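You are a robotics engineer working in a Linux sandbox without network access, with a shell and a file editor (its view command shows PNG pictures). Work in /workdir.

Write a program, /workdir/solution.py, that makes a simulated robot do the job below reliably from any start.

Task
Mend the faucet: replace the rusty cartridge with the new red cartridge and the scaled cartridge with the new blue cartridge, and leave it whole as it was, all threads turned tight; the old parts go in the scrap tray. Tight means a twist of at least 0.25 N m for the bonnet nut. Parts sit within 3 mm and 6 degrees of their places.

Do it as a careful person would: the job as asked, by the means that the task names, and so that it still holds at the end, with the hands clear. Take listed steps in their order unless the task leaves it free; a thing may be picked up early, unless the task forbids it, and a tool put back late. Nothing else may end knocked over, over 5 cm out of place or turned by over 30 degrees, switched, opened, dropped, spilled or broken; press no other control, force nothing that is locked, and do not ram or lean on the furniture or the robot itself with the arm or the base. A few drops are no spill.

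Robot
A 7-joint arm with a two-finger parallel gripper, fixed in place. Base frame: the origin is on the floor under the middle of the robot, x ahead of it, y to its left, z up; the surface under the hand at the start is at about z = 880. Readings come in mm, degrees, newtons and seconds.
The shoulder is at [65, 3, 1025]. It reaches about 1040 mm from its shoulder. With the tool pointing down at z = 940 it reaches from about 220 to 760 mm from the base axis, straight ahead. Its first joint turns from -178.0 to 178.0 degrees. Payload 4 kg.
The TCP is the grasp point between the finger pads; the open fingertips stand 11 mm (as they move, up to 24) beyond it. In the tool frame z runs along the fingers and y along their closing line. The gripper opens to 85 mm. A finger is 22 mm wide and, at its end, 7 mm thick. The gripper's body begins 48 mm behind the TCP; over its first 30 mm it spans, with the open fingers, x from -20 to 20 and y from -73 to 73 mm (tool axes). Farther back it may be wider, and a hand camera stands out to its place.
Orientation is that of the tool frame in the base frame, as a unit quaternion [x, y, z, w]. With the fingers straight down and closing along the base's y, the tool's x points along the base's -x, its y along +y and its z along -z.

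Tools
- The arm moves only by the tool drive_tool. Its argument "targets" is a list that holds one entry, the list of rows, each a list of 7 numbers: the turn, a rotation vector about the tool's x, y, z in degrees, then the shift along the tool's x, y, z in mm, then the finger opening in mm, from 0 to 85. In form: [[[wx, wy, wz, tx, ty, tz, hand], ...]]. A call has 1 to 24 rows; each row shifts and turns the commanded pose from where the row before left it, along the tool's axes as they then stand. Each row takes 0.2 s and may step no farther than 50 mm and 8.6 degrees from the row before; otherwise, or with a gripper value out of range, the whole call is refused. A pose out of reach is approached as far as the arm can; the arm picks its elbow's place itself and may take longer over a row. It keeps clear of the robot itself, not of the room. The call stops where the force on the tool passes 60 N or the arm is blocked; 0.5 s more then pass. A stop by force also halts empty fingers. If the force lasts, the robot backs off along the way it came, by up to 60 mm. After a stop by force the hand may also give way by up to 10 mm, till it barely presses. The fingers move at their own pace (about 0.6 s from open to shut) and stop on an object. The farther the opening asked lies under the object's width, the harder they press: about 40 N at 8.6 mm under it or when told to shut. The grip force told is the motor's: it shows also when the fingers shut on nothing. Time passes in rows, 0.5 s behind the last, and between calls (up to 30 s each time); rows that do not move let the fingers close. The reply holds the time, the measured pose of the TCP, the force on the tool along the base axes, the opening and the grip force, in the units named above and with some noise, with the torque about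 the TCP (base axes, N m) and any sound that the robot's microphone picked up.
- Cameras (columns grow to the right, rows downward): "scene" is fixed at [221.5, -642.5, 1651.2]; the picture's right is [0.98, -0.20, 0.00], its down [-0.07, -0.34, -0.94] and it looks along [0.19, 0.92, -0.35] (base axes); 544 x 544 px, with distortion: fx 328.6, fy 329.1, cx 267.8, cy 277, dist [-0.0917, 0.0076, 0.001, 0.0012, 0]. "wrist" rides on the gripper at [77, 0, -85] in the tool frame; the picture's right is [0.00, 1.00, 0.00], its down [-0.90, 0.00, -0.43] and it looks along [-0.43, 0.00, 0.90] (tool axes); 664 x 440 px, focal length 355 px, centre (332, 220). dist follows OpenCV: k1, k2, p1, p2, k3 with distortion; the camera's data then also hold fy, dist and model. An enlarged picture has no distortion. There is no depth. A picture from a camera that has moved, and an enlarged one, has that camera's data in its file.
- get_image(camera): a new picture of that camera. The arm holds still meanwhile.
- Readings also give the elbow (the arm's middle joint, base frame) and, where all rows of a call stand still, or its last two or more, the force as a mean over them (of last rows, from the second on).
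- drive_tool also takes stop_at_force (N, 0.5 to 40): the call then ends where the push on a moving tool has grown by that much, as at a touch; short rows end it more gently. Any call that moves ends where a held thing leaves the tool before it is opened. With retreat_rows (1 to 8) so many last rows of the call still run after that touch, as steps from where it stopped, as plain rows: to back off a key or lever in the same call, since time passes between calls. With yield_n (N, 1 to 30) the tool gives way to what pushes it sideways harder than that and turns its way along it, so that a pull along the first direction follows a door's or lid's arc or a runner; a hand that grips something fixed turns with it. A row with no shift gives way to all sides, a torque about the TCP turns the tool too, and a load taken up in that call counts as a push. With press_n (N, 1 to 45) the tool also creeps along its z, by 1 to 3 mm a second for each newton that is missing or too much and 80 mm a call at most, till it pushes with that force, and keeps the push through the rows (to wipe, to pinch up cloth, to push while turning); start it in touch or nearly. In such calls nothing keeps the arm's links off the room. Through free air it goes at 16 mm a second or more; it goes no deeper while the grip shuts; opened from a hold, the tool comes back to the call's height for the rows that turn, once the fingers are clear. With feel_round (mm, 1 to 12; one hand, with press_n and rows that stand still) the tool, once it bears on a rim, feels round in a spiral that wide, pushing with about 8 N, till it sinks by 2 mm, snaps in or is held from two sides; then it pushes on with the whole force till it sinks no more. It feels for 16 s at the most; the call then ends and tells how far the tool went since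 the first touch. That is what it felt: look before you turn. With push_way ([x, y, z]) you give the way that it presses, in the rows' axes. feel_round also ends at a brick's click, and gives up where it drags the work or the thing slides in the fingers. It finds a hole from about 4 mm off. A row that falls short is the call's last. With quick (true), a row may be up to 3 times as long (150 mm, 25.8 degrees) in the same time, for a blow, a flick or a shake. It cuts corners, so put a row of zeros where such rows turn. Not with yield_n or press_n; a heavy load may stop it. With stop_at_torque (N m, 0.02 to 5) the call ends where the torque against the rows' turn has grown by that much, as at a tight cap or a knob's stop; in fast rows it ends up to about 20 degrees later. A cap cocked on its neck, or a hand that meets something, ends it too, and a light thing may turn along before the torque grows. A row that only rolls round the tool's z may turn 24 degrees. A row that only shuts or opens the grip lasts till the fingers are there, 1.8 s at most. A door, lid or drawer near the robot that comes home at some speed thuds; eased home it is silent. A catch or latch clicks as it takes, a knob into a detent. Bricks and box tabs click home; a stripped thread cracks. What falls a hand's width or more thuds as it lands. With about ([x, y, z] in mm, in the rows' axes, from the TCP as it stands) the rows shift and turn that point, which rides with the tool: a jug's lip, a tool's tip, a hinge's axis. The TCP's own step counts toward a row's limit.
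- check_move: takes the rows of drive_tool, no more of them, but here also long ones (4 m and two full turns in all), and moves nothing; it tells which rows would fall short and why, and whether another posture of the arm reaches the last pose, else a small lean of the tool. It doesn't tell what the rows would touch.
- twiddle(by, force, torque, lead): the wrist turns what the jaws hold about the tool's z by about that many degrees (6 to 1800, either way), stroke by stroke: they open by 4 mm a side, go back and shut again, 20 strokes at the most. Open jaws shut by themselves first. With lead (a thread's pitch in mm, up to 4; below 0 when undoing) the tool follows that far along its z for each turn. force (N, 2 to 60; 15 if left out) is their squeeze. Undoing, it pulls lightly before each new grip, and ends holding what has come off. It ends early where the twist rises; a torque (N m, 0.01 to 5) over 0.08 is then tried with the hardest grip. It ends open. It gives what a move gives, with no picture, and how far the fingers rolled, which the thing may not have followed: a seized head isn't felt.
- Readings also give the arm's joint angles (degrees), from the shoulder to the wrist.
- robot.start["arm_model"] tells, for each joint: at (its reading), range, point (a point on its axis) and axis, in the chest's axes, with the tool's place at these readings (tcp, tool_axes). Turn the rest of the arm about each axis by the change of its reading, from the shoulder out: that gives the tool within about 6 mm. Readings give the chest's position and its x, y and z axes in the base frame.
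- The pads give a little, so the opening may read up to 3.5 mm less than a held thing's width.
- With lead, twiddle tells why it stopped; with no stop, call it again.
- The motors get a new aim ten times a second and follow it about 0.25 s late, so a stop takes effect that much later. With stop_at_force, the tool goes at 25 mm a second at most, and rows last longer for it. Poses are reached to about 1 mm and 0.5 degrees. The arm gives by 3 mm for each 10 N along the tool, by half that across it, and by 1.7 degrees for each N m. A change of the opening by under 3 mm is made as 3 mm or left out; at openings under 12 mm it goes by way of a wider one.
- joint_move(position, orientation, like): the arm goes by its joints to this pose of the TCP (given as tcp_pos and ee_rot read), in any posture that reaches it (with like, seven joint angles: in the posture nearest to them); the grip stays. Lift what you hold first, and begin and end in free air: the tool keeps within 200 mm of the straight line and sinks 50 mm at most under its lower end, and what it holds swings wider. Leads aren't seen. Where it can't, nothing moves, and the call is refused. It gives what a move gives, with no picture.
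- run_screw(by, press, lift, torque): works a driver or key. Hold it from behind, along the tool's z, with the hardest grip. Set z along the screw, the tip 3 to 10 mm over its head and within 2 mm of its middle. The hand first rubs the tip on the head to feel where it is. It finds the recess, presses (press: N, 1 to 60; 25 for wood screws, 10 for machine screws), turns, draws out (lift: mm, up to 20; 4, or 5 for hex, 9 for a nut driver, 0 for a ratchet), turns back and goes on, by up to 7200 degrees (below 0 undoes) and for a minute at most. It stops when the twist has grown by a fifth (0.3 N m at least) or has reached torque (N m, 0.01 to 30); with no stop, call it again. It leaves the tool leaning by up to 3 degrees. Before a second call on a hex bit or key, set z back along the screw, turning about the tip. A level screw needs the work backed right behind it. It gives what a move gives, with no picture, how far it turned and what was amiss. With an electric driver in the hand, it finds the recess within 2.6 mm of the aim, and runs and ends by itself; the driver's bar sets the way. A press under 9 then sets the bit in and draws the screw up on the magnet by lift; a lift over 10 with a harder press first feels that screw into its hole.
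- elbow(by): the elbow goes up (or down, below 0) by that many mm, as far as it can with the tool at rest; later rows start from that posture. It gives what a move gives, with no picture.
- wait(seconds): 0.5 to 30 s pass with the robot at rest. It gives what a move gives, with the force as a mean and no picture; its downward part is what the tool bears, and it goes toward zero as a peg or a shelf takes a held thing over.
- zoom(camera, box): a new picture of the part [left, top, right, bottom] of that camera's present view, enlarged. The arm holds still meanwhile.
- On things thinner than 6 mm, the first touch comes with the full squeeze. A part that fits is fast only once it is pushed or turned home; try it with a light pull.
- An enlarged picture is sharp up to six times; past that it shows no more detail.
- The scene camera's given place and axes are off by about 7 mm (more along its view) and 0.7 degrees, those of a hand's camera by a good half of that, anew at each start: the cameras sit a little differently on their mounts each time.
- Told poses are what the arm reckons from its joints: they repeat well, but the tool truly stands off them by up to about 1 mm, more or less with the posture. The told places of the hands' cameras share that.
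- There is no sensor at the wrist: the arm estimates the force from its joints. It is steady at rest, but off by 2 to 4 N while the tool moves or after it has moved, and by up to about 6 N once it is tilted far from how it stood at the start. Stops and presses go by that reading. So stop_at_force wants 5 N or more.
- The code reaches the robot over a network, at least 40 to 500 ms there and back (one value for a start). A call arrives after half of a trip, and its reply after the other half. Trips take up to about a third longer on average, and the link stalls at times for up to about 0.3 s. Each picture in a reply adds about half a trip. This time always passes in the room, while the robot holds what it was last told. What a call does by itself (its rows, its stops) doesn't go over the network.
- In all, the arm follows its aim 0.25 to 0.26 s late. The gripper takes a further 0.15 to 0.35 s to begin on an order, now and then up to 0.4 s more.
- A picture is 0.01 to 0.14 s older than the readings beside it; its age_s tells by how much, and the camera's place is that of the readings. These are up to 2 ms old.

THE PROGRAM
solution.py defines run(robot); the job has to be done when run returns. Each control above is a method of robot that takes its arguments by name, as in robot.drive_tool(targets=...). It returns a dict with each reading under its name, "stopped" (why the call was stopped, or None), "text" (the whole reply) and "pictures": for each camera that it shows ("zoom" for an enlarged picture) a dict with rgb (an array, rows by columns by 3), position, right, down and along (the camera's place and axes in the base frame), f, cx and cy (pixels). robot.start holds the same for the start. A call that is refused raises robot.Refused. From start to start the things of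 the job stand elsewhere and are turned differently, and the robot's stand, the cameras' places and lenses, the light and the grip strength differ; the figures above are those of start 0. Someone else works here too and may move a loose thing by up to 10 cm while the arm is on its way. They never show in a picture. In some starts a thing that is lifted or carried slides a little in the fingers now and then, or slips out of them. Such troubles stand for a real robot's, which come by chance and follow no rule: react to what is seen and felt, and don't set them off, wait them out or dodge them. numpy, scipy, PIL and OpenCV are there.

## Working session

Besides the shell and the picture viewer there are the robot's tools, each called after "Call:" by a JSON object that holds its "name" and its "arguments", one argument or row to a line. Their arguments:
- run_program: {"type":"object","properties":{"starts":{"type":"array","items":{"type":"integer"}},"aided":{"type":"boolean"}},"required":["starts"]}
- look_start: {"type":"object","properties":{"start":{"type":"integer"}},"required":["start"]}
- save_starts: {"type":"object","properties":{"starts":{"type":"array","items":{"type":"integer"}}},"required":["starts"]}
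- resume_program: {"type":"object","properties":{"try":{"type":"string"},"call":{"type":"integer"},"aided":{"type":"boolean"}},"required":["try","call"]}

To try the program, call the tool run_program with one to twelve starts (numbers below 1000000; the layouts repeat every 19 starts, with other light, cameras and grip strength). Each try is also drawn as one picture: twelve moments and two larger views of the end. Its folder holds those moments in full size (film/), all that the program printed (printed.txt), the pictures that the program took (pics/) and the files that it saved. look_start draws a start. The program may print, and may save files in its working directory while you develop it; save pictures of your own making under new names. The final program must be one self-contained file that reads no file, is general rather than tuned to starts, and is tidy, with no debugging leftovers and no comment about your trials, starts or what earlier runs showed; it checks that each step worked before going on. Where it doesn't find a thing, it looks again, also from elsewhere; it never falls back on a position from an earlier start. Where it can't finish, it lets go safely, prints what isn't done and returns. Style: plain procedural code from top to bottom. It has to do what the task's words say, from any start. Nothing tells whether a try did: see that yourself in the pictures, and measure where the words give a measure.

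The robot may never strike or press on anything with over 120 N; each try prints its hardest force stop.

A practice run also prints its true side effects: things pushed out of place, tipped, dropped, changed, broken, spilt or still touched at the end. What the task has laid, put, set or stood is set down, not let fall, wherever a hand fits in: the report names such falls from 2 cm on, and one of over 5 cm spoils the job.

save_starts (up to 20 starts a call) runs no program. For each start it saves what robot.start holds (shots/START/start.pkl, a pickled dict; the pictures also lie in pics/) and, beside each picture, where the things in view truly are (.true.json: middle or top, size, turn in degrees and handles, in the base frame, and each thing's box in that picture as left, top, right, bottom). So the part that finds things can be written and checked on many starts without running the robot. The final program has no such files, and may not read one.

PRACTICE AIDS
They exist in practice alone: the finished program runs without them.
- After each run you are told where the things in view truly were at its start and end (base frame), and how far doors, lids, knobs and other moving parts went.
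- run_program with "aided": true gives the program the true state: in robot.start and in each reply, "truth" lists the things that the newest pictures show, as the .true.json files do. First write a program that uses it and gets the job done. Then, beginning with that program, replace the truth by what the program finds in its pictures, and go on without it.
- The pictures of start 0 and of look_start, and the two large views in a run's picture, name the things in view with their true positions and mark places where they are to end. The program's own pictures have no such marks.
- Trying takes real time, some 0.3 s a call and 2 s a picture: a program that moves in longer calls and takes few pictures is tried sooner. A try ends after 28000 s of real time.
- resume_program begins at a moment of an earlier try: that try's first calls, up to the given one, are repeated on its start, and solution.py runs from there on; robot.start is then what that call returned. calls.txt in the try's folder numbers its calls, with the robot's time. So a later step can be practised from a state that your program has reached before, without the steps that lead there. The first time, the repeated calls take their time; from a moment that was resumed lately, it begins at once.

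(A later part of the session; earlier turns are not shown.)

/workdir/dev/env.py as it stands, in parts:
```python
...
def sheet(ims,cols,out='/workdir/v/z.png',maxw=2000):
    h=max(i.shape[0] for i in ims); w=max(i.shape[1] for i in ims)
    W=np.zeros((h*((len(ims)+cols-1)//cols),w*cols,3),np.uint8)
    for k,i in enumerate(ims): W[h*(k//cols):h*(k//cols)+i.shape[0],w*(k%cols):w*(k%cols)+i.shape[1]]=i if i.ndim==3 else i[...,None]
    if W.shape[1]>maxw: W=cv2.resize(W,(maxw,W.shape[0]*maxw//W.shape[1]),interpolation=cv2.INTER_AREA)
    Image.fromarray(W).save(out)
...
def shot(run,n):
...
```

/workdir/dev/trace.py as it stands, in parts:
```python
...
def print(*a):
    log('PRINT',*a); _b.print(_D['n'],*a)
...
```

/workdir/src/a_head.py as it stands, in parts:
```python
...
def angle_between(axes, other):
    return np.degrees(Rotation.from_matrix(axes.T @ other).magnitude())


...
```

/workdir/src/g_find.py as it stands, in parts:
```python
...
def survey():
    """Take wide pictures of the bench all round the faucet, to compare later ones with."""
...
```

```bash
cd /workdir; cat src/f_faucet.py src/g_find.py
```

```text
# ---------------------------------------------------------------- finding the faucet

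def guess_faucet(view):
    """Places of the red and the blue cap in a far view: a valve's spacing apart, on a dark stand."""
    z = S['bench'] + CAP_HEIGHT
    spots = {}
    for colour in ('red', 'blue'):
        shade = tint(view['rgb'], colour)
        around = cv2.medianBlur(np.clip(shade * 100 + 100, 0, 255).astype(np.uint8), 21) / np.float32(100) - 1
        pixels, heights = peaks(cv2.GaussianBlur(shade, (0, 0), 1.2) - around, 0.2, 400)
        spots[colour] = [(point, min(height, 0.6)) for point, height in zip(on_plane(view, pixels, z), heights)
                         if apart(point, SHOULDER) < 800][:40]
    light = cv2.GaussianBlur(view['rgb'][..., 0].astype(np.float32), (0, 0), 0.7)
    guesses = []
    for hot, redness in spots['red']:
        for cold, blueness in spots['blue']:
            error = apart(hot, cold) - VALVE_SPACING
            if abs(error) > 25:
                continue
            line = at_height((hot + cold) / 2, S['bench']) + np.linspace(-120, 120, 25)[:, None] * unit(hot - cold)
            near = np.cross(UP, unit(hot - cold))
            near *= np.sign(near @ (view['p'] - hot))
            wall = project(view, np.stack([line + 38 * near + height * UP for height in (15, 25, 35)]))
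            bench = project(view, np.stack([line + out * near for out in (70, 85)]))
            if in_picture(view, wall).all():
                dark = 1 - np.median(sample(light, wall)) / max(np.median(sample(light, bench)), 1)
                score = np.sqrt(redness * blueness) * np.exp(-(error / 16) ** 2 / 2) * max(dark, 0) ** 2
                guesses.append((score, hot, cold))
    return [guess[1:] for guess in sorted(guesses, key=lambda guess: -guess[0]) if guess[0] > 0.08]


def find_disc(view, near, radius, colour, reach):
    """Middle of the level coloured disc of this radius that lies within reach of a point, or None."""
    pitch = 0.25 if reach < 20 else 0.5
    grid = level_grid(near, reach + 2 * radius, pitch)
    shade = cv2.GaussianBlur(sample(tint(view['rgb'], colour), project(view, grid)), (0, 0), 0.4 / pitch)
    distance = np.linalg.norm(level_grid(np.zeros(3), radius + 4, pitch), axis=-1)
    inner, outer = distance < radius - 1, (distance > radius + 1) & (distance < radius + 4)
    kernel = (inner / inner.sum() - outer / outer.sum()).astype(np.float32)
    pixels, _ = peaks(cv2.filter2D(shade, -1, kernel), 0.15, 5, int(radius / pitch))
    for column, row in pixels:
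        distance = np.linalg.norm(grid - grid[row, column], axis=-1)
        low = np.median(shade[(distance > radius + 1.5) & (distance < radius + 4)])
        high = np.median(shade[distance < radius - 1.5])
        weight = np.clip((shade - low) / max(high - low, 1e-3) * 2.5 - 0.75, 0, 1) * (distance < radius + 2.5)
        area = weight.sum() * pitch ** 2 / (np.pi * radius ** 2)
        if 0.75 < area < 1.3:
            middle = (grid * weight[..., None]).sum((0, 1)) / weight.sum()
            rim = np.array([middle + (radius + 1) * heading(angle) for angle in range(0, 360, 45)])
            if apart(middle, near) < reach and in_picture(view, project(view, rim)).all():
                return middle
    return None


def new_part(name, shape, foot, axes, place, colour=None):
    part = {'name': name, 'shape': shape, 'foot': foot, 'axes': axes, 'place': place, 'colour': colour}
    S['parts'].append(part)
    return part


def build_faucet(hot, cold):
    """Set up the valves and their parts under these two caps."""
    S['parts'], S['valves'] = [], {}
    for side, colour, worn, cap, other in (('hot', 'red', 'rusty', hot, cold), ('cold', 'blue', 'scaled', cold, hot)):
        valve = S['valves'][side] = {'side': side, 'colour': colour}
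        for key, name, shape in (('seat', f'{side} valve', SEAT), ('old', f'{worn} cartridge', CARTRIDGE),
                                 ('nut', f'{side} bonnet nut', NUT), ('handle', f'{side} handle', HANDLE)):
            foot = at_height(cap, S['bench'] + shape['seated'])
            valve[key] = new_part(name, shape, foot, turn(bearing(cap - other) * UP), side, colour)
        valve['new'] = new_part(f'{colour} cartridge', CARTRIDGE, None, np.eye(3), 'lost', colour)


def cap_of(side):
    return at_height(S['valves'][side]['seat']['foot'], S['bench'] + CAP_HEIGHT)


def hover_over(hot, cold, yaw):
    """Go to a high place from which the wrist camera overlooks both valves."""
    p, R = cold + 0.3 * (hot - cold), hand_axes(yaw)
    swing_to(at_height(p, min(S['bench'] + 320, ceiling(p, R))), R)


def find_faucet():
    """Find both caps from afar, and make sure of them from above."""
    move(at_height(S['p'], max(S['p'][2], min(S['bench'] + 320, ceiling(S['p'], S['R'])))))
    for aside in (None, -35, 35, 0):
        if aside is not None:
            swing_to(at_height(SHOULDER + 300 * heading(aside), S['bench'] + 400), hand_axes(aside))
        for hot, cold in (guess_faucet(look_from_afar()) + guess_faucet(look()))[:3]:
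            try:
                hover_over(hot, cold, bearing(hot - cold) - 90)
            except S['robot'].Refused:
                continue
            view = look()
            hot, cold = find_disc(view, hot, CAP_RADIUS, 'red', 60), find_disc(view, cold, CAP_RADIUS, 'blue', 60)
            if hot is not None and cold is not None and abs(apart(hot, cold) - VALVE_SPACING) < 20:
                return build_faucet(hot, cold)
    raise Trouble('the faucet is not to be seen')


def sight_caps():
    """Pictures of the caps from many sides: which cap, the view, and its pixel."""
    line, near = faucet_line(), azimuth(cap_of('cold'))
    stops = [(S['p'], line + roll) for roll in (-90, 0, 90)]
    stops += [(cap_of('cold') + 105 * UP, near + roll) for roll in (120, 0, -120)]
    stops += [(cap_of('cold') + 32 * UP, near + roll) for roll in (-120, 0, 120)]
    stops += [(cap_of('hot') + 32 * UP, azimuth(cap_of('hot')) + roll) for roll in (120, 0, -120)]
    sightings = []
    for p, yaw in stops:
        travel(p, hand_axes(yaw))
        view = look()
        for index, side in enumerate(S['valves']):
            cap = find_disc(view, cap_of(side), CAP_RADIUS, S['valves'][side]['colour'], 25)
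            if cap is not None:
                sightings.append((index, view, project(view, cap)))
    return sightings


def fit_mount(sightings):
    """Work out how the wrist camera truly sits, so that all sightings meet. Tells how well they do."""
    z = S['bench'] + CAP_HEIGHT
    views = [view for _, view, _ in sightings]
    told = np.linalg.lstsq(np.vstack([np.hstack([view['reading'][1], np.eye(3, 2)]) for view in views]),
                           np.hstack([view['told'][0] - view['reading'][0] for view in views]))[0]
    S['eye'], S['eye_offset'] = told[:3], at_height(told[3:], 0)

    def misses(x):
        found = []
        for index, view, pixel in sightings:
            cap = at_height(x[6 + 2 * index:], z)
            miss = on_plane(on_hand(view, *hand_in(view), x[:6]), pixel, z) - cap
            found.extend(miss[:2] / (0.1 + np.linalg.norm(view['p'] - cap) / 800))
        return np.concatenate([found, x[:3] / 0.6, x[3:6] / 4])

    best = least_squares(misses, [*S['mount'], *cap_of('hot')[:2], *cap_of('cold')[:2]], loss='soft_l1')
    S['mount'] = best.x[:6]
    build_faucet(best.x[6:8] @ np.eye(2, 3), best.x[8:] @ np.eye(2, 3))
    return np.quantile(np.abs(best.fun), 0.85)


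def touch_cap(side):
    """Set the shut fingertips on a handle's cap. Tells whether they met it."""
    cap = cap_of(side)
    S['grip'] = 0
    travel(cap + (TIP + 14) * UP, hand_axes(azimuth(cap)))
    set_grip(0)
    return not feel_to(cap + (TIP - 12) * UP, force=6)


def measure_faucet():
    """Find the valves to a fraction of a millimetre, their height by touch."""
    for _ in range(3):
        find_faucet()
        sightings = sight_caps()
        if len(sightings) < 10 or fit_mount(sightings) > 4:
            continue
        S['touches'] = {}
        for side in S['valves']:
            if touch_cap(side):
                S['touches'][side] = S['p'][2]
            move(cap_of(side) + (TIP + 20) * UP)
        set_grip(85)
        if len(S['touches']) == 2:
            S['bench'] = np.mean(list(S['touches'].values())) - TIP - CAP_HEIGHT
            fit_mount(sightings)
            return
    raise Trouble('the valves cannot be measured')


# ---------------------------------------------------------------- finding the other things

def survey():
    """Take wide pictures of the bench all round the faucet, to compare later ones with."""
    S['survey'] = []
    for along, front in ((190, 85), (190, -140), (0, -140), (-180, -140), (-180, 85), (0, 85)):
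        place = on_faucet(along, front)
        view_from(place, 20, 320, [azimuth(place)])
        S['survey'].append((place, look()))


def overviews(near):
    """The surveyed pictures, each with a new one from the same pose; those near a point first."""
    for _, before in sorted(S['survey'], key=lambda entry: apart(entry[0], near)):
        S['grip'] = 85
        travel(*before['hand'][:2])
        yield before, look()


def in_tray(x, y, height=0.0):
    middle, yaw = S['tray']
    return at_height(middle, S['bench'] + height) + x * heading(yaw) + y * heading(yaw + 90)


def fit_tray(view):
    """Where the yellow tray fits best in this view: score, middle and direction."""
    grid, shade = level_grid(on_faucet(0, 0), 460, 4), tint(view['rgb'], 'yellow')
    yellow, seen = 1.0, True
    for level in (grid + 3 * UP, grid + (TRAY_HEIGHT - 1) * UP):
        pixels = project(view, level)
        yellow = np.minimum(yellow, np.clip(8 * sample(shade, pixels) - 3.2, -1, 1))
        seen = seen & in_picture(view, pixels) & ((level - view['p']) @ view['R'][:, 2] > 0)
    patch, fits = level_grid(np.zeros(3), 120, 4), []
    for yaw in range(0, 180, 3):
        beyond = (np.abs(patch @ heading(np.array([yaw, yaw + 90])).T) - TRAY_HALF).max(-1)
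        inner, outer = beyond < 0, (beyond > 0) & (beyond < 20)
        score = cv2.filter2D(yellow * seen, -1, (inner / inner.sum() - 0.5 * outer / outer.sum()).astype(np.float32))
        fits.append((score.max(), grid.reshape(-1, 3)[score.argmax()], yaw))
    return max(fits, key=lambda fit: fit[0])


def find_tray():
    """Look straight at the tray where it was last seen, and all round if it is not there."""
    seen = S['tray'] or max((fit_tray(view) for _, view in S['survey']), key=lambda fit: fit[0])[1:]
    for _ in range(3):
        view_from(seen[0], 22, 300)
        score, *seen = fit_tray(look())
        if score > 0.9:
            S['tray'] = seen
            return
        seen = max((fit_tray(view) for _, view in overviews(seen[0])), key=lambda fit: fit[0])[1:]
    raise Trouble('the scrap tray is not to be seen')


def middle_of(part):
    return part['foot'] + part['shape']['top'] / 2 * part['axes'][:, 2]


def parts_at(place):
    return [part for part in S['parts'] if part['place'] == place]


def beside(part):
    """The part, and all that shares its valve with it."""
    return parts_at(part['place']) if part['place'] in S['valves'] else [part]


def top_of(side):
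    return max(parts_at(side), key=lambda part: (part['shape']['seated'], part['shape']['top']))


def bare_shape(part):
    """What shows of the part's shape: a valve hides a cartridge's body."""
    shape = part['shape']
    if shape is CARTRIDGE and part['place'] in S['valves']:
        return {'drums': shape['drums'][1:], 'circles': shape['circles'][:1]}
    return shape


def sight(part, reach):
    """Look for a standing part from here, within reach of its known place: its foot and axes, or None."""
    view = look_closely(middle_of(part), reach + (55 if part['shape'] is HANDLE else 32))
    share, foot, axes = fit_standing(view, bare_shape(part), part['foot'], part['axes'], reach)
    return (foot, axes) if share > 0.4 else None


def shift_valve(side, shift):
    for part in parts_at(side):
        part['foot'] = part['foot'] + shift


def follow_valve(side):
    """Look at the valve's top part, from two sides if it seems shifted. Tells by how much, or None if it is not seen."""
    top, shifts, yaws = top_of(side), [], ()
    for _ in range(3):
        view_from(middle_of(top), 20, 150, yaws, parts_at(side))
        found = sight(top, 10)
        yaws = yaw_and_lean(S['R'])[0] + np.array([-120, 120])
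        if found:
            top['axes'] = found[1]
            shifts.append(found[0] - top['foot'])
            if np.linalg.norm(shifts[-1]) < 0.9:
                return 0.0
        if len(shifts) == 2:
            shift_valve(side, np.mean(shifts, 0))
            return np.linalg.norm(np.mean(shifts, 0))
    return None


def refind_faucet():
    """Find the stand again after it was shifted: the two valves' top parts at their spacing."""
    fits = {side: [] for side in S['valves']}
    for side, found in fits.items():
        top = top_of(side)
        shape = {key: bare_shape(top)[key] for key in ('drums', 'circles')}
        for front in (-60, 60):
            view_from(middle_of(top) + front * heading(faucet_line() + 90), 15, 260, [faucet_line()], parts_at(side))
            view = look()
            for foot in level_grid(top['foot'], 120, 40).reshape(-1, 3):
                share, foot, _ = fit_shift(view, shape, foot, np.eye(3), 22)
                found.append((share, foot - top['foot']))
    pairs = [(hot[0] * cold[0], hot[1], cold[1]) for hot in fits['hot'] for cold in fits['cold']
             if abs(apart(cap_of('hot') + hot[1], cap_of('cold') + cold[1]) - VALVE_SPACING) < 5]
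    score, *shifts = max(pairs, key=lambda pair: pair[0], default=[0])
    if score > 0.2:
        for side, shift in zip(('hot', 'cold'), shifts):
            shift_valve(side, shift)


def check_valve(side):
    """Make sure that the valve's top part is there, and follow the faucet if it has shifted."""
    shift = follow_valve(side)
    if shift is None:
        refind_faucet()
    if shift is None or shift > 3:
        shifts = {each: follow_valve(each) for each in S['valves']}
        if shifts[side] is None:
            top = top_of(side)
            if top['shape'] is not SEAT:
                top['place'] = 'lost'
            raise Trouble(f"the {top['name']} is not to be seen on the faucet")


def coloured_spots(view, colour):
    """Places where something of this colour shows at the height of a cartridge's collar, other than the caps."""
    shade = cv2.GaussianBlur(tint(view['rgb'], colour), (0, 0), 3)
    caps = project(view, [middle_of(valve['handle']) + 14 * UP for valve in S['valves'].values()])
    pixels = [pixel for pixel in peaks(shade, 0.45, 8, 25)[0] if np.linalg.norm(caps - pixel, axis=1).min() > 15]
    points = on_plane(view, np.reshape(pixels, (-1, 2)), S['bench'] + 33)
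    return [point for point in points if apart(point, on_faucet(0, 0)) < 400 and distance_to(obstacles(), point) > 8]


def find_cartridge(part):
    """Find a new cartridge among the spots of its colour, the nearest to the faucet first."""
    spots = [spot for _, view in S['survey'] for spot in coloured_spots(view, part['colour'])]
    for spot in sorted(spots, key=lambda spot: apart(spot, on_faucet(0, 0)))[:8]:
        part['foot'] = at_height(spot, S['bench'])
        view_from(middle_of(part), 20, 190)
        found = sight(part, 16)
        if found:
            part.update(foot=found[0], place='bench')
            return
    search(part)


def search(part):
    for before, view in overviews(part['foot']):
        pass
    raise Trouble(f"the {part['name']} is lost")


def find_ports(part):
    """Turn the cartridge's axes to its two dark ports, seen from the side."""
    angles, yaws, seen, brass = np.arange(360.0), (), [], []
    for _ in range(3):
        view_from(part['foot'] + 14 * UP, 42, 250, yaws, [part])
        view = look_closely(part['foot'] + 14 * UP, 25)
        rough = fit_shift(view, CARTRIDGE, part['foot'], part['axes'], 3, view['R'])
        share, foot, _ = fit_finely(view, CARTRIDGE, *rough[1:], view['R'].T[:2])
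        if share < 0.45:
            raise Trouble(f"the {part['name']} has moved")
        ring = foot + 11.3 * heading(angles) + np.arange(12.5, 16)[:, None, None] * UP
        facing = (np.abs(wrap(angles - bearing(view['p'] - foot))) < 52) & in_sight(view, ring[0])
        r, g, b = sample(view['rgb'], project(view, ring[:, facing])).mean(0).T
        seen.extend(angles[facing])
        brass.extend((r - b) / (r + g + b + 30))
        unseen = np.setdiff1d(angles % 180, np.array(seen) % 180)
        if len(unseen) < 10:
            break
        gap = bearing(heading(2 * unseen).sum(0)) / 2
        yaws = (gap, gap + 180)
    spins = np.arange(0, 180, 0.5)
    inside = np.clip((22.5 - np.abs(wrap(np.array(seen) - spins[:, None], 180))) / 2, 0, 1)
    match = [-np.corrcoef(port, brass)[0, 1] if port.std() else 0 for port in inside]
    if max(match) < 0.6:
        raise Trouble(f"the ports of the {part['name']} do not show")
    part['axes'] = turn(spins[np.argmax(match)] * UP)


def locate(part):
    """Find exactly where a part stands now."""
    if part['place'] in S['valves']:
        return check_valve(part['place'])
    if part['place'] == 'lost':
        part['foot'] = at_height(part['foot'], S['bench'])
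    S['grip'] = 85
    view_from(middle_of(part), 20, 190, without=[part])
    found = sight(part, 14)
    if not found:
        search(part)
    part['foot'], part['axes'] = found
    if part['place'] == 'lost':
        part['place'] = 'bench'


def bare_room(view, grid, pitch):
    """How far each point of a level grid lies from all in the picture that is not smooth bench."""
    light = cv2.GaussianBlur(np.sqrt(view['rgb'].astype(np.float32) + 8), (0, 0), 1.2)
    slope = np.hypot(cv2.Sobel(light, -1, 1, 0), cv2.Sobel(light, -1, 0, 1)).max(-1) / 8
    _, patches, stats, _ = cv2.connectedComponentsWithStats((slope > 0.28).astype(np.uint8))
    rough = (patches > 0) & (stats[patches, cv2.CC_STAT_AREA] > 60)
    rough |= (light.max(-1) < 7.5) | (tint(view['rgb'], 'yellow') > 0.5)
    pixels = project(view, grid)
    bare = in_picture(view, pixels) & (sample(rough.astype(np.float32), pixels) < 0.1)
    return pitch * cv2.distanceTransform(np.pad(bare, 1).astype(np.uint8), cv2.DIST_L2, 5)[1:-1, 1:-1]


def parking_goals(part):
    """Feet and spins for standing a part on bare bench behind the faucet."""
    middle, near = on_faucet(0, -125), part['foot']
    spots = np.array([on_faucet(along, front) for along in range(-170, 171, 10) for front in range(-170, -89, 10)])
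    view_from(middle + 0.4 * ((near - middle) @ heading(faucet_line())) * heading(faucet_line()),
              24, 340, [faucet_line() + 90])
    room_map = bare_room(look(), level_grid(middle, 280, 2), 2)
    free = sample(room_map, (spots - middle)[:, :2] / 2 + 140)
    blocks = obstacles([part])
    cost = [apart(spot, near) - 4 * min(bare, 55) - 2 * min(distance_to(blocks, spot + 20 * UP), 65)
            if bare > 36 and apart(spot, SHOULDER) < 620 else np.inf for spot, bare in zip(spots, free)]
    goals = []
    for index in np.argsort(cost)[:12]:
        for spin in range(0, 360, 15) if np.isfinite(cost[index]) else ():
            tip = spots[index] + 55 * heading(spin)
            if part['shape'] is not HANDLE or sample(room_map, (tip - middle)[:2] / 2 + 140) > 18:
                goals.append((spots[index], spin))
    if not goals:
        raise Trouble(f"there is no room on the bench for the {part['name']}")
    return goals


def tray_goals(part):
    """Feet and spins for standing a part in the tray, clear of the walls and of what is in it."""
    spots = [in_tray(x, y, TRAY_FLOOR) for x in (-18, 0, 18) for y in (-36, 0, 36)]
    spots = [spot for spot in spots if all(apart(spot, other['foot']) > 50 for other in parts_at('tray') if other is not part)]
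    return [(spot, spin) for spot in sorted(spots, key=lambda spot: apart(spot, SHOULDER)) for spin in range(0, 360, 20)]


def valve_goals(part, side):
    """Feet and spins for a part on its valve: the lever outward, the ports across the faucet, the nut on its thread."""
    shape, line = part['shape'], faucet_line()
    foot = at_height(S['valves'][side]['seat']['foot'], S['bench'] + shape['seated'])
    if shape is HANDLE:
        return [(foot, line if side == 'hot' else line + 180)]
    if shape is CARTRIDGE:
        return [(foot, line + 90), (foot, line - 90)]
    return [(foot + THREAD_LENGTH * UP, spin) for spin in range(0, 360, 15)]
```

```bash
cd /workdir; cat src/h_carry.py src/i_screw.py src/z_run.py; cat dev/trace.py dev/env.py dev/ed.py dev/lg.sh; ls dev runs
```

```text
# ---------------------------------------------------------------- picking up and putting down

def clear_height(place, without=None):
    """The height at which a fingertip or a foot passes over this place."""
    if place in S['valves']:
        return 14 + max(part['foot'][2] + part['shape']['top'] for part in parts_at(place) if part is not without)
    return S['bench'] + 14 + (TRAY_HEIGHT if place == 'tray' else 0)


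def effort(p, R):
    return abs(last_joint(p, R) - last_joint(S['p'], S['R']))


def best_placing(part, hold, place, goals):
    """How to stand a part that is held like this at one of the goals: room, hand pose, and the goal."""
    blocks = obstacles([part] + (parts_at(place) if place in S['valves'] else []))
    points, options = hand_points(part['shape']['open']), []
    lift = (clear_height(place, part) - goals[0][0][2]) * UP
    for foot, spin in goals:
        R = turn(spin * UP) @ hold[1].T
        p = foot - R @ hold[0]
        if reachable(p + lift, R):
            options.append((apart(foot, goals[0][0]) + 0.2 * effort(p, R), p, R, (foot, spin)))
    best = (-np.inf, None, None, None)
    for _, p, R, goal in sorted(options, key=lambda option: option[0])[:80]:
        best = max(best, (room(blocks, points, [(p, R), (p + lift, R)]), p, R, goal), key=lambda option: option[0])
        if best[0] > 12:
            break
    return best


def best_grasp(part, place, goals):
    """The plainest hand pose that takes a standing part with room to spare, both here and at the goal."""
    shape, blocks = part['shape'], obstacles(beside(part))
    points, options = hand_points(shape['open']), []
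    above = at_height(part['foot'], max(clear_height(part['place']), part['foot'][2] + shape['top'] + 14) + TIP + 3)
    for pitch in (0, 12, -12, 24, -24, 36, -36):
        corner = (TIP - 1) * np.cos(np.radians(pitch)) + 11 * np.sin(np.radians(abs(pitch)))
        p = part['foot'] + max(shape['grip'], corner + 1.5) * UP
        for twist in (0, 180, 15, -15, 165, -165) if shape is HANDLE else range(0, 360, 10):
            R = hand_axes(bearing(part['axes'][:, 0]) + twist) @ turn([0, pitch, 0])
            cost = 30 * abs(pitch) + effort(p, R) + (20 * abs(wrap(twist, 180)) if shape is HANDLE else 0)
            if shape is HANDLE and part['place'] in S['valves']:
                cost += 12 * max(apart(p - HAND_LENGTH * R[:, 2], SHOULDER) - STRONG_REACH, 0)
            if reachable(above, R):
                options.append((cost, p, R))
    best = (-np.inf, None, None)
    for _, p, R in sorted(options, key=lambda option: option[0]):
        spare = room(blocks, points, [(p, R), ((p + above) / 2, R), (above, R)])
        if spare > best[0]:
            spare = min(spare, best_placing(part, (R.T @ (part['foot'] - p), R.T @ part['axes']), place, goals)[0])
            best = max(best, (spare, p, R), key=lambda option: option[0])
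        if best[0] > 10:
            break
    if best[0] < 2:
        raise Trouble(f"the hand has no room to take the {part['name']}")
    return best[1], best[2], above - best[1]


def draw_off(part):
    """Free the held part from its valve by a light pull, else by short brisk ones. Tells whether it came."""
    p, R = S['p'], S['R']
    if feel_to(p + 8 * UP, R, force=10):
        return True
    for step in () if part['shape'] is NUT else (6, 9, 17):
        move(p + 16 * UP, R, step)
        if S['p'][2] - p[2] > 12 and S['force'][2] > -12:
            return True
        move(p, R, step=4)
    return False


def pick_up(part, place, goals):
    """Take a standing part, in a way that suits the goal, and lift it clear."""
    shape, source = part['shape'], part['place']
    p, R, lift = best_grasp(part, place, goals)
    S['grip'] = shape['open']
    travel(p + lift, R)
    found = sight(part, 6)
    if not found or (source in S['valves'] and apart(found[0], part['foot']) > 2.5):
        raise Trouble(f"the {part['name']} has moved")
    if source not in S['valves']:
        p = p + found[0] - part['foot']
        part['foot'], part['axes'] = found
    settle(p + lift, R)
    if not feel_to(p, R):
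        move(p + lift, R)
        raise Trouble(f"the fingers met something on their way round the {part['name']}")
    settle(p, R)
    if abs(set_grip(0) - shape['width']) < 4:
        part['hold'] = ((part['foot'] - S['p']) @ S['R'] * [1, 0, 1], S['R'].T @ part['axes'])
        clear = S['p'] + (clear_height(source, part) - part['foot'][2]) * UP
        S['held'], part['place'] = part, 'hand'
        if source not in S['valves'] or draw_off(part):
            return move(clear, R, step=5)
        S['held'], part['place'] = None, source
    set_grip(shape['open'])
    move(p + lift, R)
    if shape is NUT and source in S['valves']:
        turn_nut(source, 360)
    raise Trouble(f"the {part['name']} did not come along")


def has_slid(part):
    """See whether the held part has slid between the fingers; if so, take note of how it sits now."""
    shape, (offset, axes) = part['shape'], part['hold']
    view = look_closely(S['p'] + S['R'] @ (offset + shape['top'] / 2 * axes[:, 2]), 72 if shape is HANDLE else 42)
    p, R = S['p'], S['R']
    foot, axes = p + R @ offset, R @ axes
    shifts, turns = R.T[[0, 2]], [R[:, 1], axes[:, 2]] if shape is HANDLE else [R[:, 1]]
    near = fit_finely(view, shape, foot, axes, shifts, turns)
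    pivots = [turn(pitch * R[:, 1]) for pitch in range(-24, 25, 6)]
    far = max((fit_shift(view, shape, p + Q @ (foot - p), Q @ axes, 14, R[:, [0, 2, 1]]) for Q in pivots),
              key=lambda fit: fit[0])
    far = fit_finely(view, shape, *far[1:], shifts, turns)
    share, new_foot, new_axes = far if far[0] > near[0] + 0.08 else near
    slid = share > 0.4 and (np.linalg.norm(new_foot - foot) > 3 or angle_between(axes, new_axes) > 3.5)
    if slid:
        part['hold'] = ((new_foot - p) @ R, R.T @ new_axes)
    return slid


def hover(part, place, goals):
    """Carry the held part to just over the best of the goals: the hand's pose for standing it there, and that goal."""
    spare, p, R, goal = best_placing(part, part['hold'], place, goals)
    if spare < 1:
        raise Trouble(f"the hand has no room to put the {part['name']} down")
    above = p + (clear_height(place) - goal[0][2]) * UP
    travel(above, R)
    settle(above, R)
    return p, R, goal


def put_down(part, place, goals):
    """Carry the held part to one of the goals, lower it by touch and let go."""
    shape, on_valve = part['shape'], place in S['valves']
    p, R, goal = hover(part, place, goals)
    if has_slid(part):
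        if on_valve:
            raise Trouble(f"the {part['name']} has slid in the fingers")
        p, R, goal = hover(part, place, sorted(goals, key=lambda other: apart(other[0], goal[0])))
    above, down = S['p'], [float(x) for x in -R[2]]
    feel_to(p - 5 * UP, R)
    if on_valve and S['p'][2] - p[2] > 4.5:
        drive([[0] * 6] * 2, press_n=12, feel_round=3, push_way=down)
    if S['p'][2] - p[2] > (4.5 if on_valve else 8):
        move(above, R, step=5)
        raise Trouble(f"the {part['name']} met something on its way down")
    if on_valve and shape is not NUT:
        drive([[0] * 6] * 10, press_n=15, push_way=down)
        move(S['p'] + 0.3 * UP * max(S['force'][2] - 3, 0))
    part.update(place=place, foot=goal[0], axes=turn(goal[1] * UP))
    S['held'] = None
    set_grip(shape['open'])
    move(at_height(S['p'], max(clear_height(place), goal[0][2] + shape['top'] + 14) + TIP + 3))


def goals_at(part, place):
    if place == 'bench':
        return parking_goals(part)
    if place == 'tray':
        find_tray()
        return tray_goals(part)
    check_valve(place)
    if part['shape'] is CARTRIDGE:
        find_ports(part)
    return valve_goals(part, place)


def bring(part, place):
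    """Take a part to the bench, the tray or a valve, and see that it is there."""
    set_there = False
    for _ in range(10):
        try:
            if not S['held']:
                locate(part)
                if part['place'] == place and (set_there or place not in S['valves']):
                    return
            detour = place in S['valves'] and part['place'] != 'bench'
            goal, set_there = 'bench' if detour else place, False
            goals = goals_at(part, goal)
            if not S['held']:
                pick_up(part, goal, goals)
            put_down(part, goal, goals)
            set_there = not detour
        except Trouble as trouble:
            print(f'Trying again: {trouble}.')
            if 'is lost' in str(trouble):
                break
    raise Trouble(f"the {part['name']} could not be brought to its place")


# ---------------------------------------------------------------- turning the nuts

def free_sweep(side):
    """The first and last yaw of the widest roll that the open hand can make round this valve's nut."""
    p = at_height(S['valves'][side]['seat']['foot'], S['bench'] + NUT['seated'] + NUT['grip'])
    blocks, points = obstacles(parts_at(side)), hand_points(NUT['open'])
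    sweeps = [[]]
    for yaw in azimuth(p) + np.arange(5 - ROLL_RANGE, ROLL_RANGE, 5):
        if room(blocks, points, [(p, hand_axes(yaw))]) > 9:
            sweeps[-1].append(yaw)
        else:
            sweeps.append([])
    widest = max(sweeps, key=len)
    if len(widest) < 10:
        raise Trouble(f'the hand has no room to turn the {side} bonnet nut')
    return widest[0], widest[-1]


def turn_nut(side, angle):
    """Turn a nut stroke by stroke: undo it by this angle, or (below 0) do it up till it is tight. Tells if it is."""
    nut, way = S['valves'][side]['nut'], np.sign(angle)
    first, last = free_sweep(side)[::int(way)]
    seated = S['bench'] + NUT['seated']
    S['grip'] = NUT['open']
    if apart(S['p'], nut['foot']) > 3:
        travel(at_height(nut['foot'], clear_height(side) + TIP), hand_axes(first))
    move(at_height(nut['foot'], S['p'][2]), hand_axes(first))
    if not feel_to(nut['foot'] + NUT['grip'] * UP):
        move(at_height(S['p'], clear_height(side) + TIP))
        raise Trouble(f"the fingers met something on their way round the {nut['name']}")
    turned, stops = 0.0, 0
    while turned < abs(angle) - 5 and stops < 2:
        settle(nut['foot'] + NUT['grip'] * UP, hand_axes(first))
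        if abs(set_grip(0) - NUT['width']) > 4:
            break
        if way > 0:
            stroke, stopped = roll(min(last - first, angle - turned), 14, THREAD_PITCH)
        else:
            drive([[0, 0, 0, 0, 0, 1.0]])
            stroke, stopped = roll(last - first, 10 if turned + first - last < 750 else 3.4, THREAD_PITCH,
                                   stop_at_torque=TIGHT_TORQUE * (1 if turned < 1400 else 0.7))
        turned += stroke
        stops = (stops + 1 if stroke < 25 else 1) if stopped else 0
        height = nut['foot'][2] + way * stroke / 360 * THREAD_PITCH
        nut['foot'] = at_height(nut['foot'], np.clip(height, seated, seated + THREAD_LENGTH))
        set_grip(NUT['open'])
        if turned < abs(angle) - 5 and stops < 2:
            roll(-way * max(stroke, 1), 22)
    move(at_height(S['p'], clear_height(side) + TIP))
    if stops == 2:
        nut['foot'] = at_height(nut['foot'], seated)
    return stops == 2 and turned > 600


# ---------------------------------------------------------------- the job

def fit_nut(side):
    """Put the nut on and turn it tight; if it does not run true, take it off and begin anew."""
    nut = S['valves'][side]['nut']
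    for _ in range(3):
        bring(nut, side)
        if turn_nut(side, -2000):
            return check_valve(side)
        print(f"Trying again: the {nut['name']} did not come tight.")
        turn_nut(side, 360)
    raise Trouble(f"the {nut['name']} does not come tight")


def press_cap(side):
    """Press a handle down with the fingertips. Tells whether it then sits as low as it did at first."""
    home = False
    for force in (25, 45, 45) if touch_cap(side) else ():
        drive([[0] * 6] * 10, press_n=force)
        home = S['p'][2] < S['touches'][side] + 0.7
        if home:
            break
    move(cap_of(side) + (TIP + 20) * UP, step=6)
    set_grip(85)
    return home


def fit_handle(side):
    """Put the handle on and press it home, with its lever as it was."""
    handle = S['valves'][side]['handle']
    for _ in range(3):
        bring(handle, side)
        home = press_cap(side)
        check_valve(side)
        if home and abs(wrap(bearing(handle['axes'][:, 0]) - valve_goals(handle, side)[0][1])) < 4:
            return
        print(f"Trying again: the {handle['name']} does not sit as it should.")
    raise Trouble(f"the {handle['name']} does not go home")


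def mend(side):
    valve = S['valves'][side]
    bring(valve['handle'], 'bench')
    check_valve(side)
    turn_nut(side, 1100)
    bring(valve['nut'], 'bench')
    bring(valve['old'], 'tray')
    bring(valve['new'], side)
    fit_nut(side)
    fit_handle(side)


def run(robot):
    S.update(robot=robot, mount=np.zeros(6), bench=880.0, grip=85, held=None, tray=None)
    note(robot.start)
    lens = view_of(robot.start['pictures']['wrist'])
    S.update(lens=lens, eye=(lens['p'] - S['p']) @ S['R'], eye_axes=S['R'].T @ lens['R'], eye_offset=np.zeros(3))
    try:
        measure_faucet()
        survey()
        find_tray()
        for valve in S['valves'].values():
            find_cartridge(valve['new'])
        for side in S['valves']:
            mend(side)
        print('Both cartridges are replaced and the faucet is whole again.')
    except Trouble as trouble:
        print(f'Not finished: {trouble}.')
    move(at_height(S['p'], min(S['p'][2] + 60, ceiling(S['p'], S['R']))))


# ======== development tracing
import builtins as _b, pickle as _pk, time as _tm, re as _re, traceback as _tb
np.set_printoptions(precision=2,suppress=True,linewidth=220)
_D={'n':0,'truth':None,'clock':0,'depth':0,'meta':{},'snap':{}}
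def log(*a):
    with open('log.txt','a') as f: _b.print('%4d %5.0f '%(_D['n'],_D['clock'])+'  '*_D['depth'],*a,file=f)
def print(*a):
    log('PRINT',*a); _b.print(_D['n'],*a)
class _Proxy:
    def __init__(s,r): s._r=r; s.start=r.start; s.Refused=r.Refused
    def __getattr__(s,name):
        def call(**k):
            if 'lens' in S: _D['snap'][_D['n']]=_pk.dumps({k:(dict(v,rgb=None,edges=None) if k=='lens' else v) for k,v in S.items() if k not in('robot','survey')})
            _D['n']+=1
            r=getattr(s._r,name)(**k)
            if r.get('truth') is not None and r.get('pictures'): _D['truth']=r['truth']
            if 'clock' in r: _D['clock']=r['clock']
            _D['last']=r
            heard=_re.findall(r'heard.*',r['text'])
            if name in('zoom','get_image'):
                h=S.get('held')
                _D['meta'][_D['n']]=dict(eye=S['eye'],eye_axes=S['eye_axes'],eye_offset=S['eye_offset'],p=S['p'],R=S['R'],width=S['width'],mount=S['mount'],bench=S['bench'],truth=r.get('truth'),held=h and dict(h),parts=[dict(q) for q in S.get('parts',[])])
            elif r['stopped'] or heard or 'short' in r['text'] or k.get('press_n'):
                log('>',name,{a:b for a,b in k.items() if a not in('targets','push_way')},'stop:',(r['stopped'] or '')[:70],heard,np.array(r['tcp_pos']),'F',np.array(r['force']),'Tz',r['wrist_torque'][2],'w',r['grip_width'], r['text'][:150].replace('\n',' | ') if 'short' in r['text'] or k.get('feel_round') else '')
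            return r
        return call
def _truth(part):
    T=_D['truth'] or []
    n=part['name']; key='bonnet nut' if 'nut' in n else n.replace('handle','lever handle')
    c=[t for t in T if t['name']==key and 'centre' in t]
    if not c: return None
    ref=S['p'] if part['place']=='hand' or part['foot'] is None else part['foot']
    return min(c,key=lambda t:np.linalg.norm(np.array(t['centre'])-ref))
def _ts(t): return '-' if t is None else 'T%s yaw%s tilt%s z%s'%(t['centre'],t['yaw'],t['tilt'],t['foot_top_z'])
def _fmt(x):
    if isinstance(x,dict): return x.get('name','{}')
    if isinstance(x,(list,tuple)): return '[%d]'%len(x) if len(x)>4 else '('+' '.join(_fmt(y) for y in x)+')'
    if isinstance(x,np.ndarray): return str(x) if x.ndim==1 else ('ax%.1f/%.1f'%(bearing(x[:,0]),np.degrees(np.arccos(min(1,abs(x[2,2]))))) if x.shape==(3,3) else 'arr')
    if isinstance(x,float): return '%.2f'%x
    return str(x)
def _trace(name,enter=False,extra=None):
    if name not in globals(): return
    f=globals()[name]
    def g(*a,**k):
        if enter: log(name,*map(_fmt,a)); _D['depth']+=1
        t=_tm.process_time()
        try: r=f(*a,**k)
        except Exception as e:
            if enter: _D['depth']-=1
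            log('!!',name,repr(e)); raise
        if enter: _D['depth']-=1
        if not enter or r is not None or extra: log(name,*([] if enter else map(_fmt,a)),'->',_fmt(r),extra(a,r) if extra else '',('cpu%.1f'%(_tm.process_time()-t) if _tm.process_time()-t>1.5 and not enter else ''))
        return r
    globals()[name]=g
for _n in ('bring','pick_up','put_down','turn_nut','check_valve','find_cartridge','parking_goals','measure_faucet','survey','find_tray','refind_faucet','draw_off','press_cap','recover','search','stand_up'): _trace(_n,True)
for _n in ('follow_valve','fit_standing','fit_tray','best_grasp','free_sweep','roll'): _trace(_n)
_trace('fit_mount',extra=lambda a,r:'eye %s off %s mount %s bench %.2f %s %s'%(S['eye'],S['eye_offset'],S['mount'],S['bench'],cap_of('hot'),cap_of('cold')))
_trace('sight',extra=lambda a,r:_ts(_truth(a[0])))
_trace('find_ports',extra=lambda a,r:'spin %.1f %s'%(bearing(a[0]['axes'][:,0]),_ts(_truth(a[0]))))
_trace('has_slid',extra=lambda a,r:'hold %s pitch %.1f | p %s %s %s'%(a[0]['hold'][0],np.degrees(np.arcsin(a[0]['hold'][1][0,2])),S['p'],_fmt(S['R']),_ts(_truth(a[0]))))
_trace('feel_to',extra=lambda a,r:'at %s F %s'%(S['p'],S['force']))
_trace('travel',extra=lambda a,r:'err %.1f j %s drift %.0f'%(np.linalg.norm(S['p']-a[0]),S['joints'].round(),wrap(S['joints'][6]-last_joint(S['p'],S['R']))))
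_ff=fit_finely
def fit_finely(view,shape,foot,axes,shifts,turns=()):
    r=_ff(view,shape,foot,axes,shifts,turns)
    if S.get('held') and shape is S['held']['shape'] and len(turns): log('  inhand %.2f'%r[0],(r[1]-S['p'])@S['R']-S['held']['hold'][0],'%.1f'%angle_between(r[2],S['R']@S['held']['hold'][1]))
    return r
_run=run
def run(robot):
    try: _run(_Proxy(robot))
    except Exception: log(_tb.format_exc()); raise
    finally:
        log('END cpu %.0f'%_tm.process_time())
        _pk.dump(_D['meta'],open('meta.pkl','wb')); _pk.dump(_D['snap'],open('snap.pkl','wb')); _pk.dump([(a,{k:x for k,x in v.items() if k!='edges'}) for a,v in S.get('survey',[])],open('survey.pkl','wb'))
def restore(robot,run,n):
    S.update(_pk.loads(_pk.load(open(f'/workdir/runs/{run}/snap.pkl','rb'))[n])); S['robot']=robot; _D['n']=n
    S['survey']=_pk.load(open(f'/workdir/runs/{run}/survey.pkl','rb'))
    S['lens']['rgb']=np.zeros((440,664,3),np.uint8); S['lens'].pop('edges',0)
    for q in S['parts']: q['shape']={26:NUT if 'grip' in q['shape'] else SEAT,69:CARTRIDGE,28.5:HANDLE}[q['shape']['top']]

import sys,glob,pickle,json; sys.path.insert(0,'/workdir/dev')
from PIL import Image
import data
exec(''.join(open(f).read() for f in sorted(glob.glob('/workdir/src/[a-y]_*.py'))))
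np.set_printoptions(precision=2,suppress=True,linewidth=200)
M0=np.array([-0.22+0.08,-0.17-0.08,-0.69,0.48,-0.83,-0.58])
S.update(mount=M0,bench=880.0,held=None,tray=None,grip=85,width=85,p=np.zeros(3),R=np.eye(3))
def sheet(ims,cols,out='/workdir/v/z.png',maxw=2000):
    h=max(i.shape[0] for i in ims); w=max(i.shape[1] for i in ims)
    W=np.zeros((h*((len(ims)+cols-1)//cols),w*cols,3),np.uint8)
    for k,i in enumerate(ims): W[h*(k//cols):h*(k//cols)+i.shape[0],w*(k%cols):w*(k%cols)+i.shape[1]]=i if i.ndim==3 else i[...,None]
    if W.shape[1]>maxw: W=cv2.resize(W,(maxw,W.shape[0]*maxw//W.shape[1]),interpolation=cv2.INTER_AREA)
    Image.fromarray(W).save(out)
def draw(v,shape,foot,axes,im=None,col=(0,255,0),k=1):
    im=cv2.resize(v['rgb'],None,fx=k,fy=k,interpolation=cv2.INTER_CUBIC) if im is None else im
    pts,_=seen_outline(v,shape,foot,axes)
    for u in project(v,pts): cv2.circle(im,(int((u[0]+.5)*k*16-8),int((u[1]+.5)*k*16-8)),20,col,-1,cv2.LINE_AA,4)
    return im
def label(im,t): cv2.putText(im,t,(3,16),0,0.55,(0,0,0),3); cv2.putText(im,t,(3,16),0,0.55,(0,255,255),1); return im
import os
if os.path.exists('/workdir/v/z.png'): os.remove('/workdir/v/z.png')
def shot(run,n):
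    "picture n of a traced run, with its state"
    M=pickle.load(open(f'/workdir/runs/{run}/meta.pkl','rb')); m=M[n]
    S.update(eye=m['eye'],eye_axes=m['eye_axes'],eye_offset=m['eye_offset'],mount=m['mount'],bench=m['bench'],p=m['p'],R=m['R'],width=m['width'],parts=m['parts'])
    f=sorted(glob.glob(f'/workdir/runs/{run}/pics/*.png'),key=lambda f:int(os.path.basename(f).split('_')[0]))[-len(M):][list(M).index(n)]
    for q in m['parts']+([m['held']] if m['held'] else []):
        q['shape']={26:NUT if 'grip' in q['shape'] else SEAT,69:CARTRIDGE,28.5:HANDLE}[q['shape']['top']]
    v=view_of(data.pic(f)) if 'scene' in f else wrist_view(data.pic(f)); m['p'],m['R']=S['p'],S['R']
    return v,m
def sub(p,a,b,new):
    p='/workdir/'+p; s=open(p).read(); i=s.index(a); j=s.index(b,i+1) if b else len(s)
    open(p,'w').write(s[:i]+new+s[j:])
def rep(p,a,b):
    p='/workdir/'+p; s=open(p).read(); assert a in s,(p,a); open(p,'w').write(s.replace(a,b))
#!/bin/bash
# compact log
grep -vE "^.{11} *(travel|fit_standing|best_grasp|parking_goals|free_sweep|check_valve|put_down|pick_up)|force on the tool changed" /workdir/runs/$1/log.txt | sed -E 's/ +/ /g; s/drive_tool//; s/ax0.0\/0.0//g; s/cartridge/cart/g; s/bonnet //g' | cut -c1-${2:-200}
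dev:
data.py
e1.py
e2.py
e3.py
e4.py
e5.py
e6.py
e7.py
e8.py
e9.py
ed.py
env.py
f1.py
f2.py
f3.py
f4.py
f5.py
f6.py
f7.py
f8.py
f9.py
final.py
holds.py
lg.sh
lib0.py
log.py
mont.py
trace.py
v0.py
x1.py
x2.py
x3.py
x4.py
x5.py

runs:
002_start15
002_start17
003_start0
004_start0
005_start0
006_start0
007_start0
008_start0
009_start0
010_start0
011_start0
012_start0
015_start0
015_start1
015_start17
015_start18
015_start2
015_start26
016_start0
017_start1
017_start17
017_start18
017_start2
017_start26
018_start22
019_start0
020_start0
020_start18
020_start2
021_start0
022_start0
022_start2
023_start1
023_start3
023_start4
023_start5
023_start6
023_start7
023_start8
023_start9
024_start9
025_start9
026_start9
027_start5
028_start10
028_start11
028_start12
028_start13
028_start14
028_start15
028_start16
028_start17
028_start18
028_start9
```

```bash
cd /workdir; cat dev/data.py | head -40; ls runs/028_start9; ls runs/028_start9/pics | tail -12; cat dev/x5.py | head -40; python3 - <<'E'
import sys; sys.path.insert(0,'dev')
exec(open('dev/env.py').read())
sv=pickle.load(open('runs/028_start9/survey.pkl','rb'))
M=pickle.load(open('runs/028_start9/meta.pkl','rb'))
ks=list(M)[-6:]; print(ks)
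ims=[]
for n in ks:
    v,m=shot('028_start9',n)
    b=min(sv,key=lambda e:np.linalg.norm(e[1]['p']-v['p']))[1]
    print(n,b['p']-v['p'],angle_between(b['R'],v['R']))
    ims+= [b['rgb'],v['rgb']]
sheet(ims,4)
print(m['truth'])
E
```

```text
import pickle, json, numpy as np, glob, os
from PIL import Image
def start(s):
    d=pickle.load(open(f'/workdir/shots/{s}/start.pkl','rb'))
    T={}
    for c in ('scene','wrist'):
        for t in json.load(open(f'/workdir/shots/{s}/pics/000_{c}.true.json'))['things']:
            T.setdefault(t['name'],[])
            if not any(t.get('centre')==u.get('centre') for u in T[t['name']]): T[t['name']].append(t)
    return d,T
def valves(T):
    out={}
    for k in ('hot','cold'):
        h=np.array(T[k+' lever handle'][0]['centre'])
        out[k]=min((np.array(n['centre']) for n in T['bonnet nut']),key=lambda n:np.linalg.norm(n-h))
    return out
def pic(path):
    d=json.load(open(path.replace('.png','.json')))
    d={k:(np.array(v) if isinstance(v,list) else v) for k,v in d.items()}
    d['rgb']=np.array(Image.open(path).convert('RGB'))
    return d
calls.txt
film
film.png
log.txt
meta.pkl
pics
printed.txt
snap.pkl
solution.py
survey.pkl
667_wrist.json
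667_wrist.png
669_wrist.json
669_wrist.png
672_wrist.json
672_wrist.png
676_wrist.json
676_wrist.png
679_wrist.json
679_wrist.png
682_wrist.json
682_wrist.png
def _run(robot):
    restore(robot,'023_start5',38); cap=cap_of('hot')
    def say(t,r): _b.print(t,r['tcp_pos'],r['force'],r['grip_width'],r['grasp_force'],(r['stopped'] or '')[:30])
    for k in range(2):
        set_grip(0); say('shut',_D['last'])
        feel_to(cap+12*UP,force=6); say('touch',_D['last']); move(cap+30*UP)
        say('slow',move(cap+12*UP,step=1.2,stop_at_force=5)); move(cap+27*UP)
        for f in (5,10,20,45,10,5):
            say('press%d'%f,drive([[0]*6]*10,press_n=f))
        move(cap+30*UP); feel_to(cap+12*UP,force=6); say('touch',_D['last'])
        move(cap+40*UP); set_grip(40)
[612, 614, 617, 621, 624, 627]
612 [-0.29  0.2   0.78] 0.17218770834068636
614 [ 0.  -0.  -0.8] 0.09358085558584632
617 [ 0.59  0.7  -0.1 ] 0.13791149415616238
621 [ 0.19 -0.01  0.77] 0.33126980279957613
624 [ 0.09  0.03 -0.09] 0.32150730645413456
627 [-0.11  0.71  0.41] 0.2543928787404335
[{'name': 'red cartridge', 'centre': [375.0, -532.0, 979.0], 'size': [30.0, 30.0, 69.0], 'yaw': -90.0, 'tilt': 0, 'foot_top_z': [944.0, 1013.0]}, {'name': 'blue cartridge', 'centre': [375.0, -329.0, 979.0], 'size': [30.0, 30.0, 69.0], 'yaw': 91.0, 'tilt': 0, 'foot_top_z': [944.0, 1013.0]}, {'name': 'bonnet nut', 'centre': [375.0, -532.0, 970.0], 'size': [43.0, 43.0, 26.0], 'yaw': 127.0, 'tilt': 0, 'foot_top_z': [957.0, 983.0]}, {'name': 'hot lever handle', 'centre': [375.0, -554.0, 1011.0], 'size': [73.0, 29.0, 28.0], 'yaw': 90.0, 'tilt': 0, 'foot_top_z': [997.0, 1025.0]}, {'name': 'bonnet nut', 'centre': [183.0, -259.0, 893.0], 'size': [43.0, 43.0, 26.0], 'yaw': 108.0, 'tilt': 0, 'foot_top_z': [880.0, 906.0]}, {'name': 'cold lever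 handle', 'centre': [270.0, -345.0, 894.0], 'size': [73.0, 29.0, 28.0], 'yaw': -44.0, 'tilt': 0, 'foot_top_z': [880.0, 908.0]}, {'name': 'rusty cartridge', 'centre': [306.0, -647.0, 919.0], 'size': [30.0, 30.0, 69.0], 'yaw': 40.0, 'tilt': 0, 'foot_top_z': [884.0, 953.0]}, {'name': 'scaled cartridge', 'centre': [379.0, -661.0, 919.0], 'size': [30.0, 30.0, 69.0], 'yaw': 40.0, 'tilt': 0, 'foot_top_z': [884.0, 953.0]}, {'name': 'faucet scrap', 'top': [342.0, -663.0, 884.0], 'size': [104.0, 144.0], 'yaw': 95.0}, {'name': 'faucet stand', 'centre': [390.0, -430.0, 985.0], 'size': [280.0, 141.0, 211.0], 'yaw': 90.0, 'tilt': 0, 'foot_top_z': [880.0, 1091.0]}, {'name': 'scrap tray', 'centre': [342.0, -663.0, 895.0], 'size': [110.0, 150.0, 30.0], 'yaw': 95.0, 'tilt': 0, 'foot_top_z': [880.0, 910.0]}, {'name': 'drain drawer', 'centre': [376.0, -554.0, 761.0], 'handles': [[542.0, -554.0, 797.0]], 'moves': 'slides', 'axis': [1.0, 0.0, 0.0], 'now': 0.0, 'shut_open': [0.0, 344.0]}, {'name': 'copper coupling', 'centre': [175.0, -746.0, 896.0], 'size': [25.0, 22.0, 32.0], 'yaw': -65.0, 'tilt': 0, 'foot_top_z': [880.0, 912.0]}, {'name': 'tool battery', 'centre': [75.0, -545.0, 910.0], 'size': [70.0, 100.0, 61.0], 'yaw': -107.0, 'tilt': 0, 'foot_top_z': [880.0, 941.0]}, {'name': 'faucet leaflet', 'centre': [374.0, -977.0, 1013.0], 'size': [420.0, 193.0, 265.0], 'yaw': 90.0, 'tilt': 0, 'foot_top_z': [880.0, 1145.0]}]
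```

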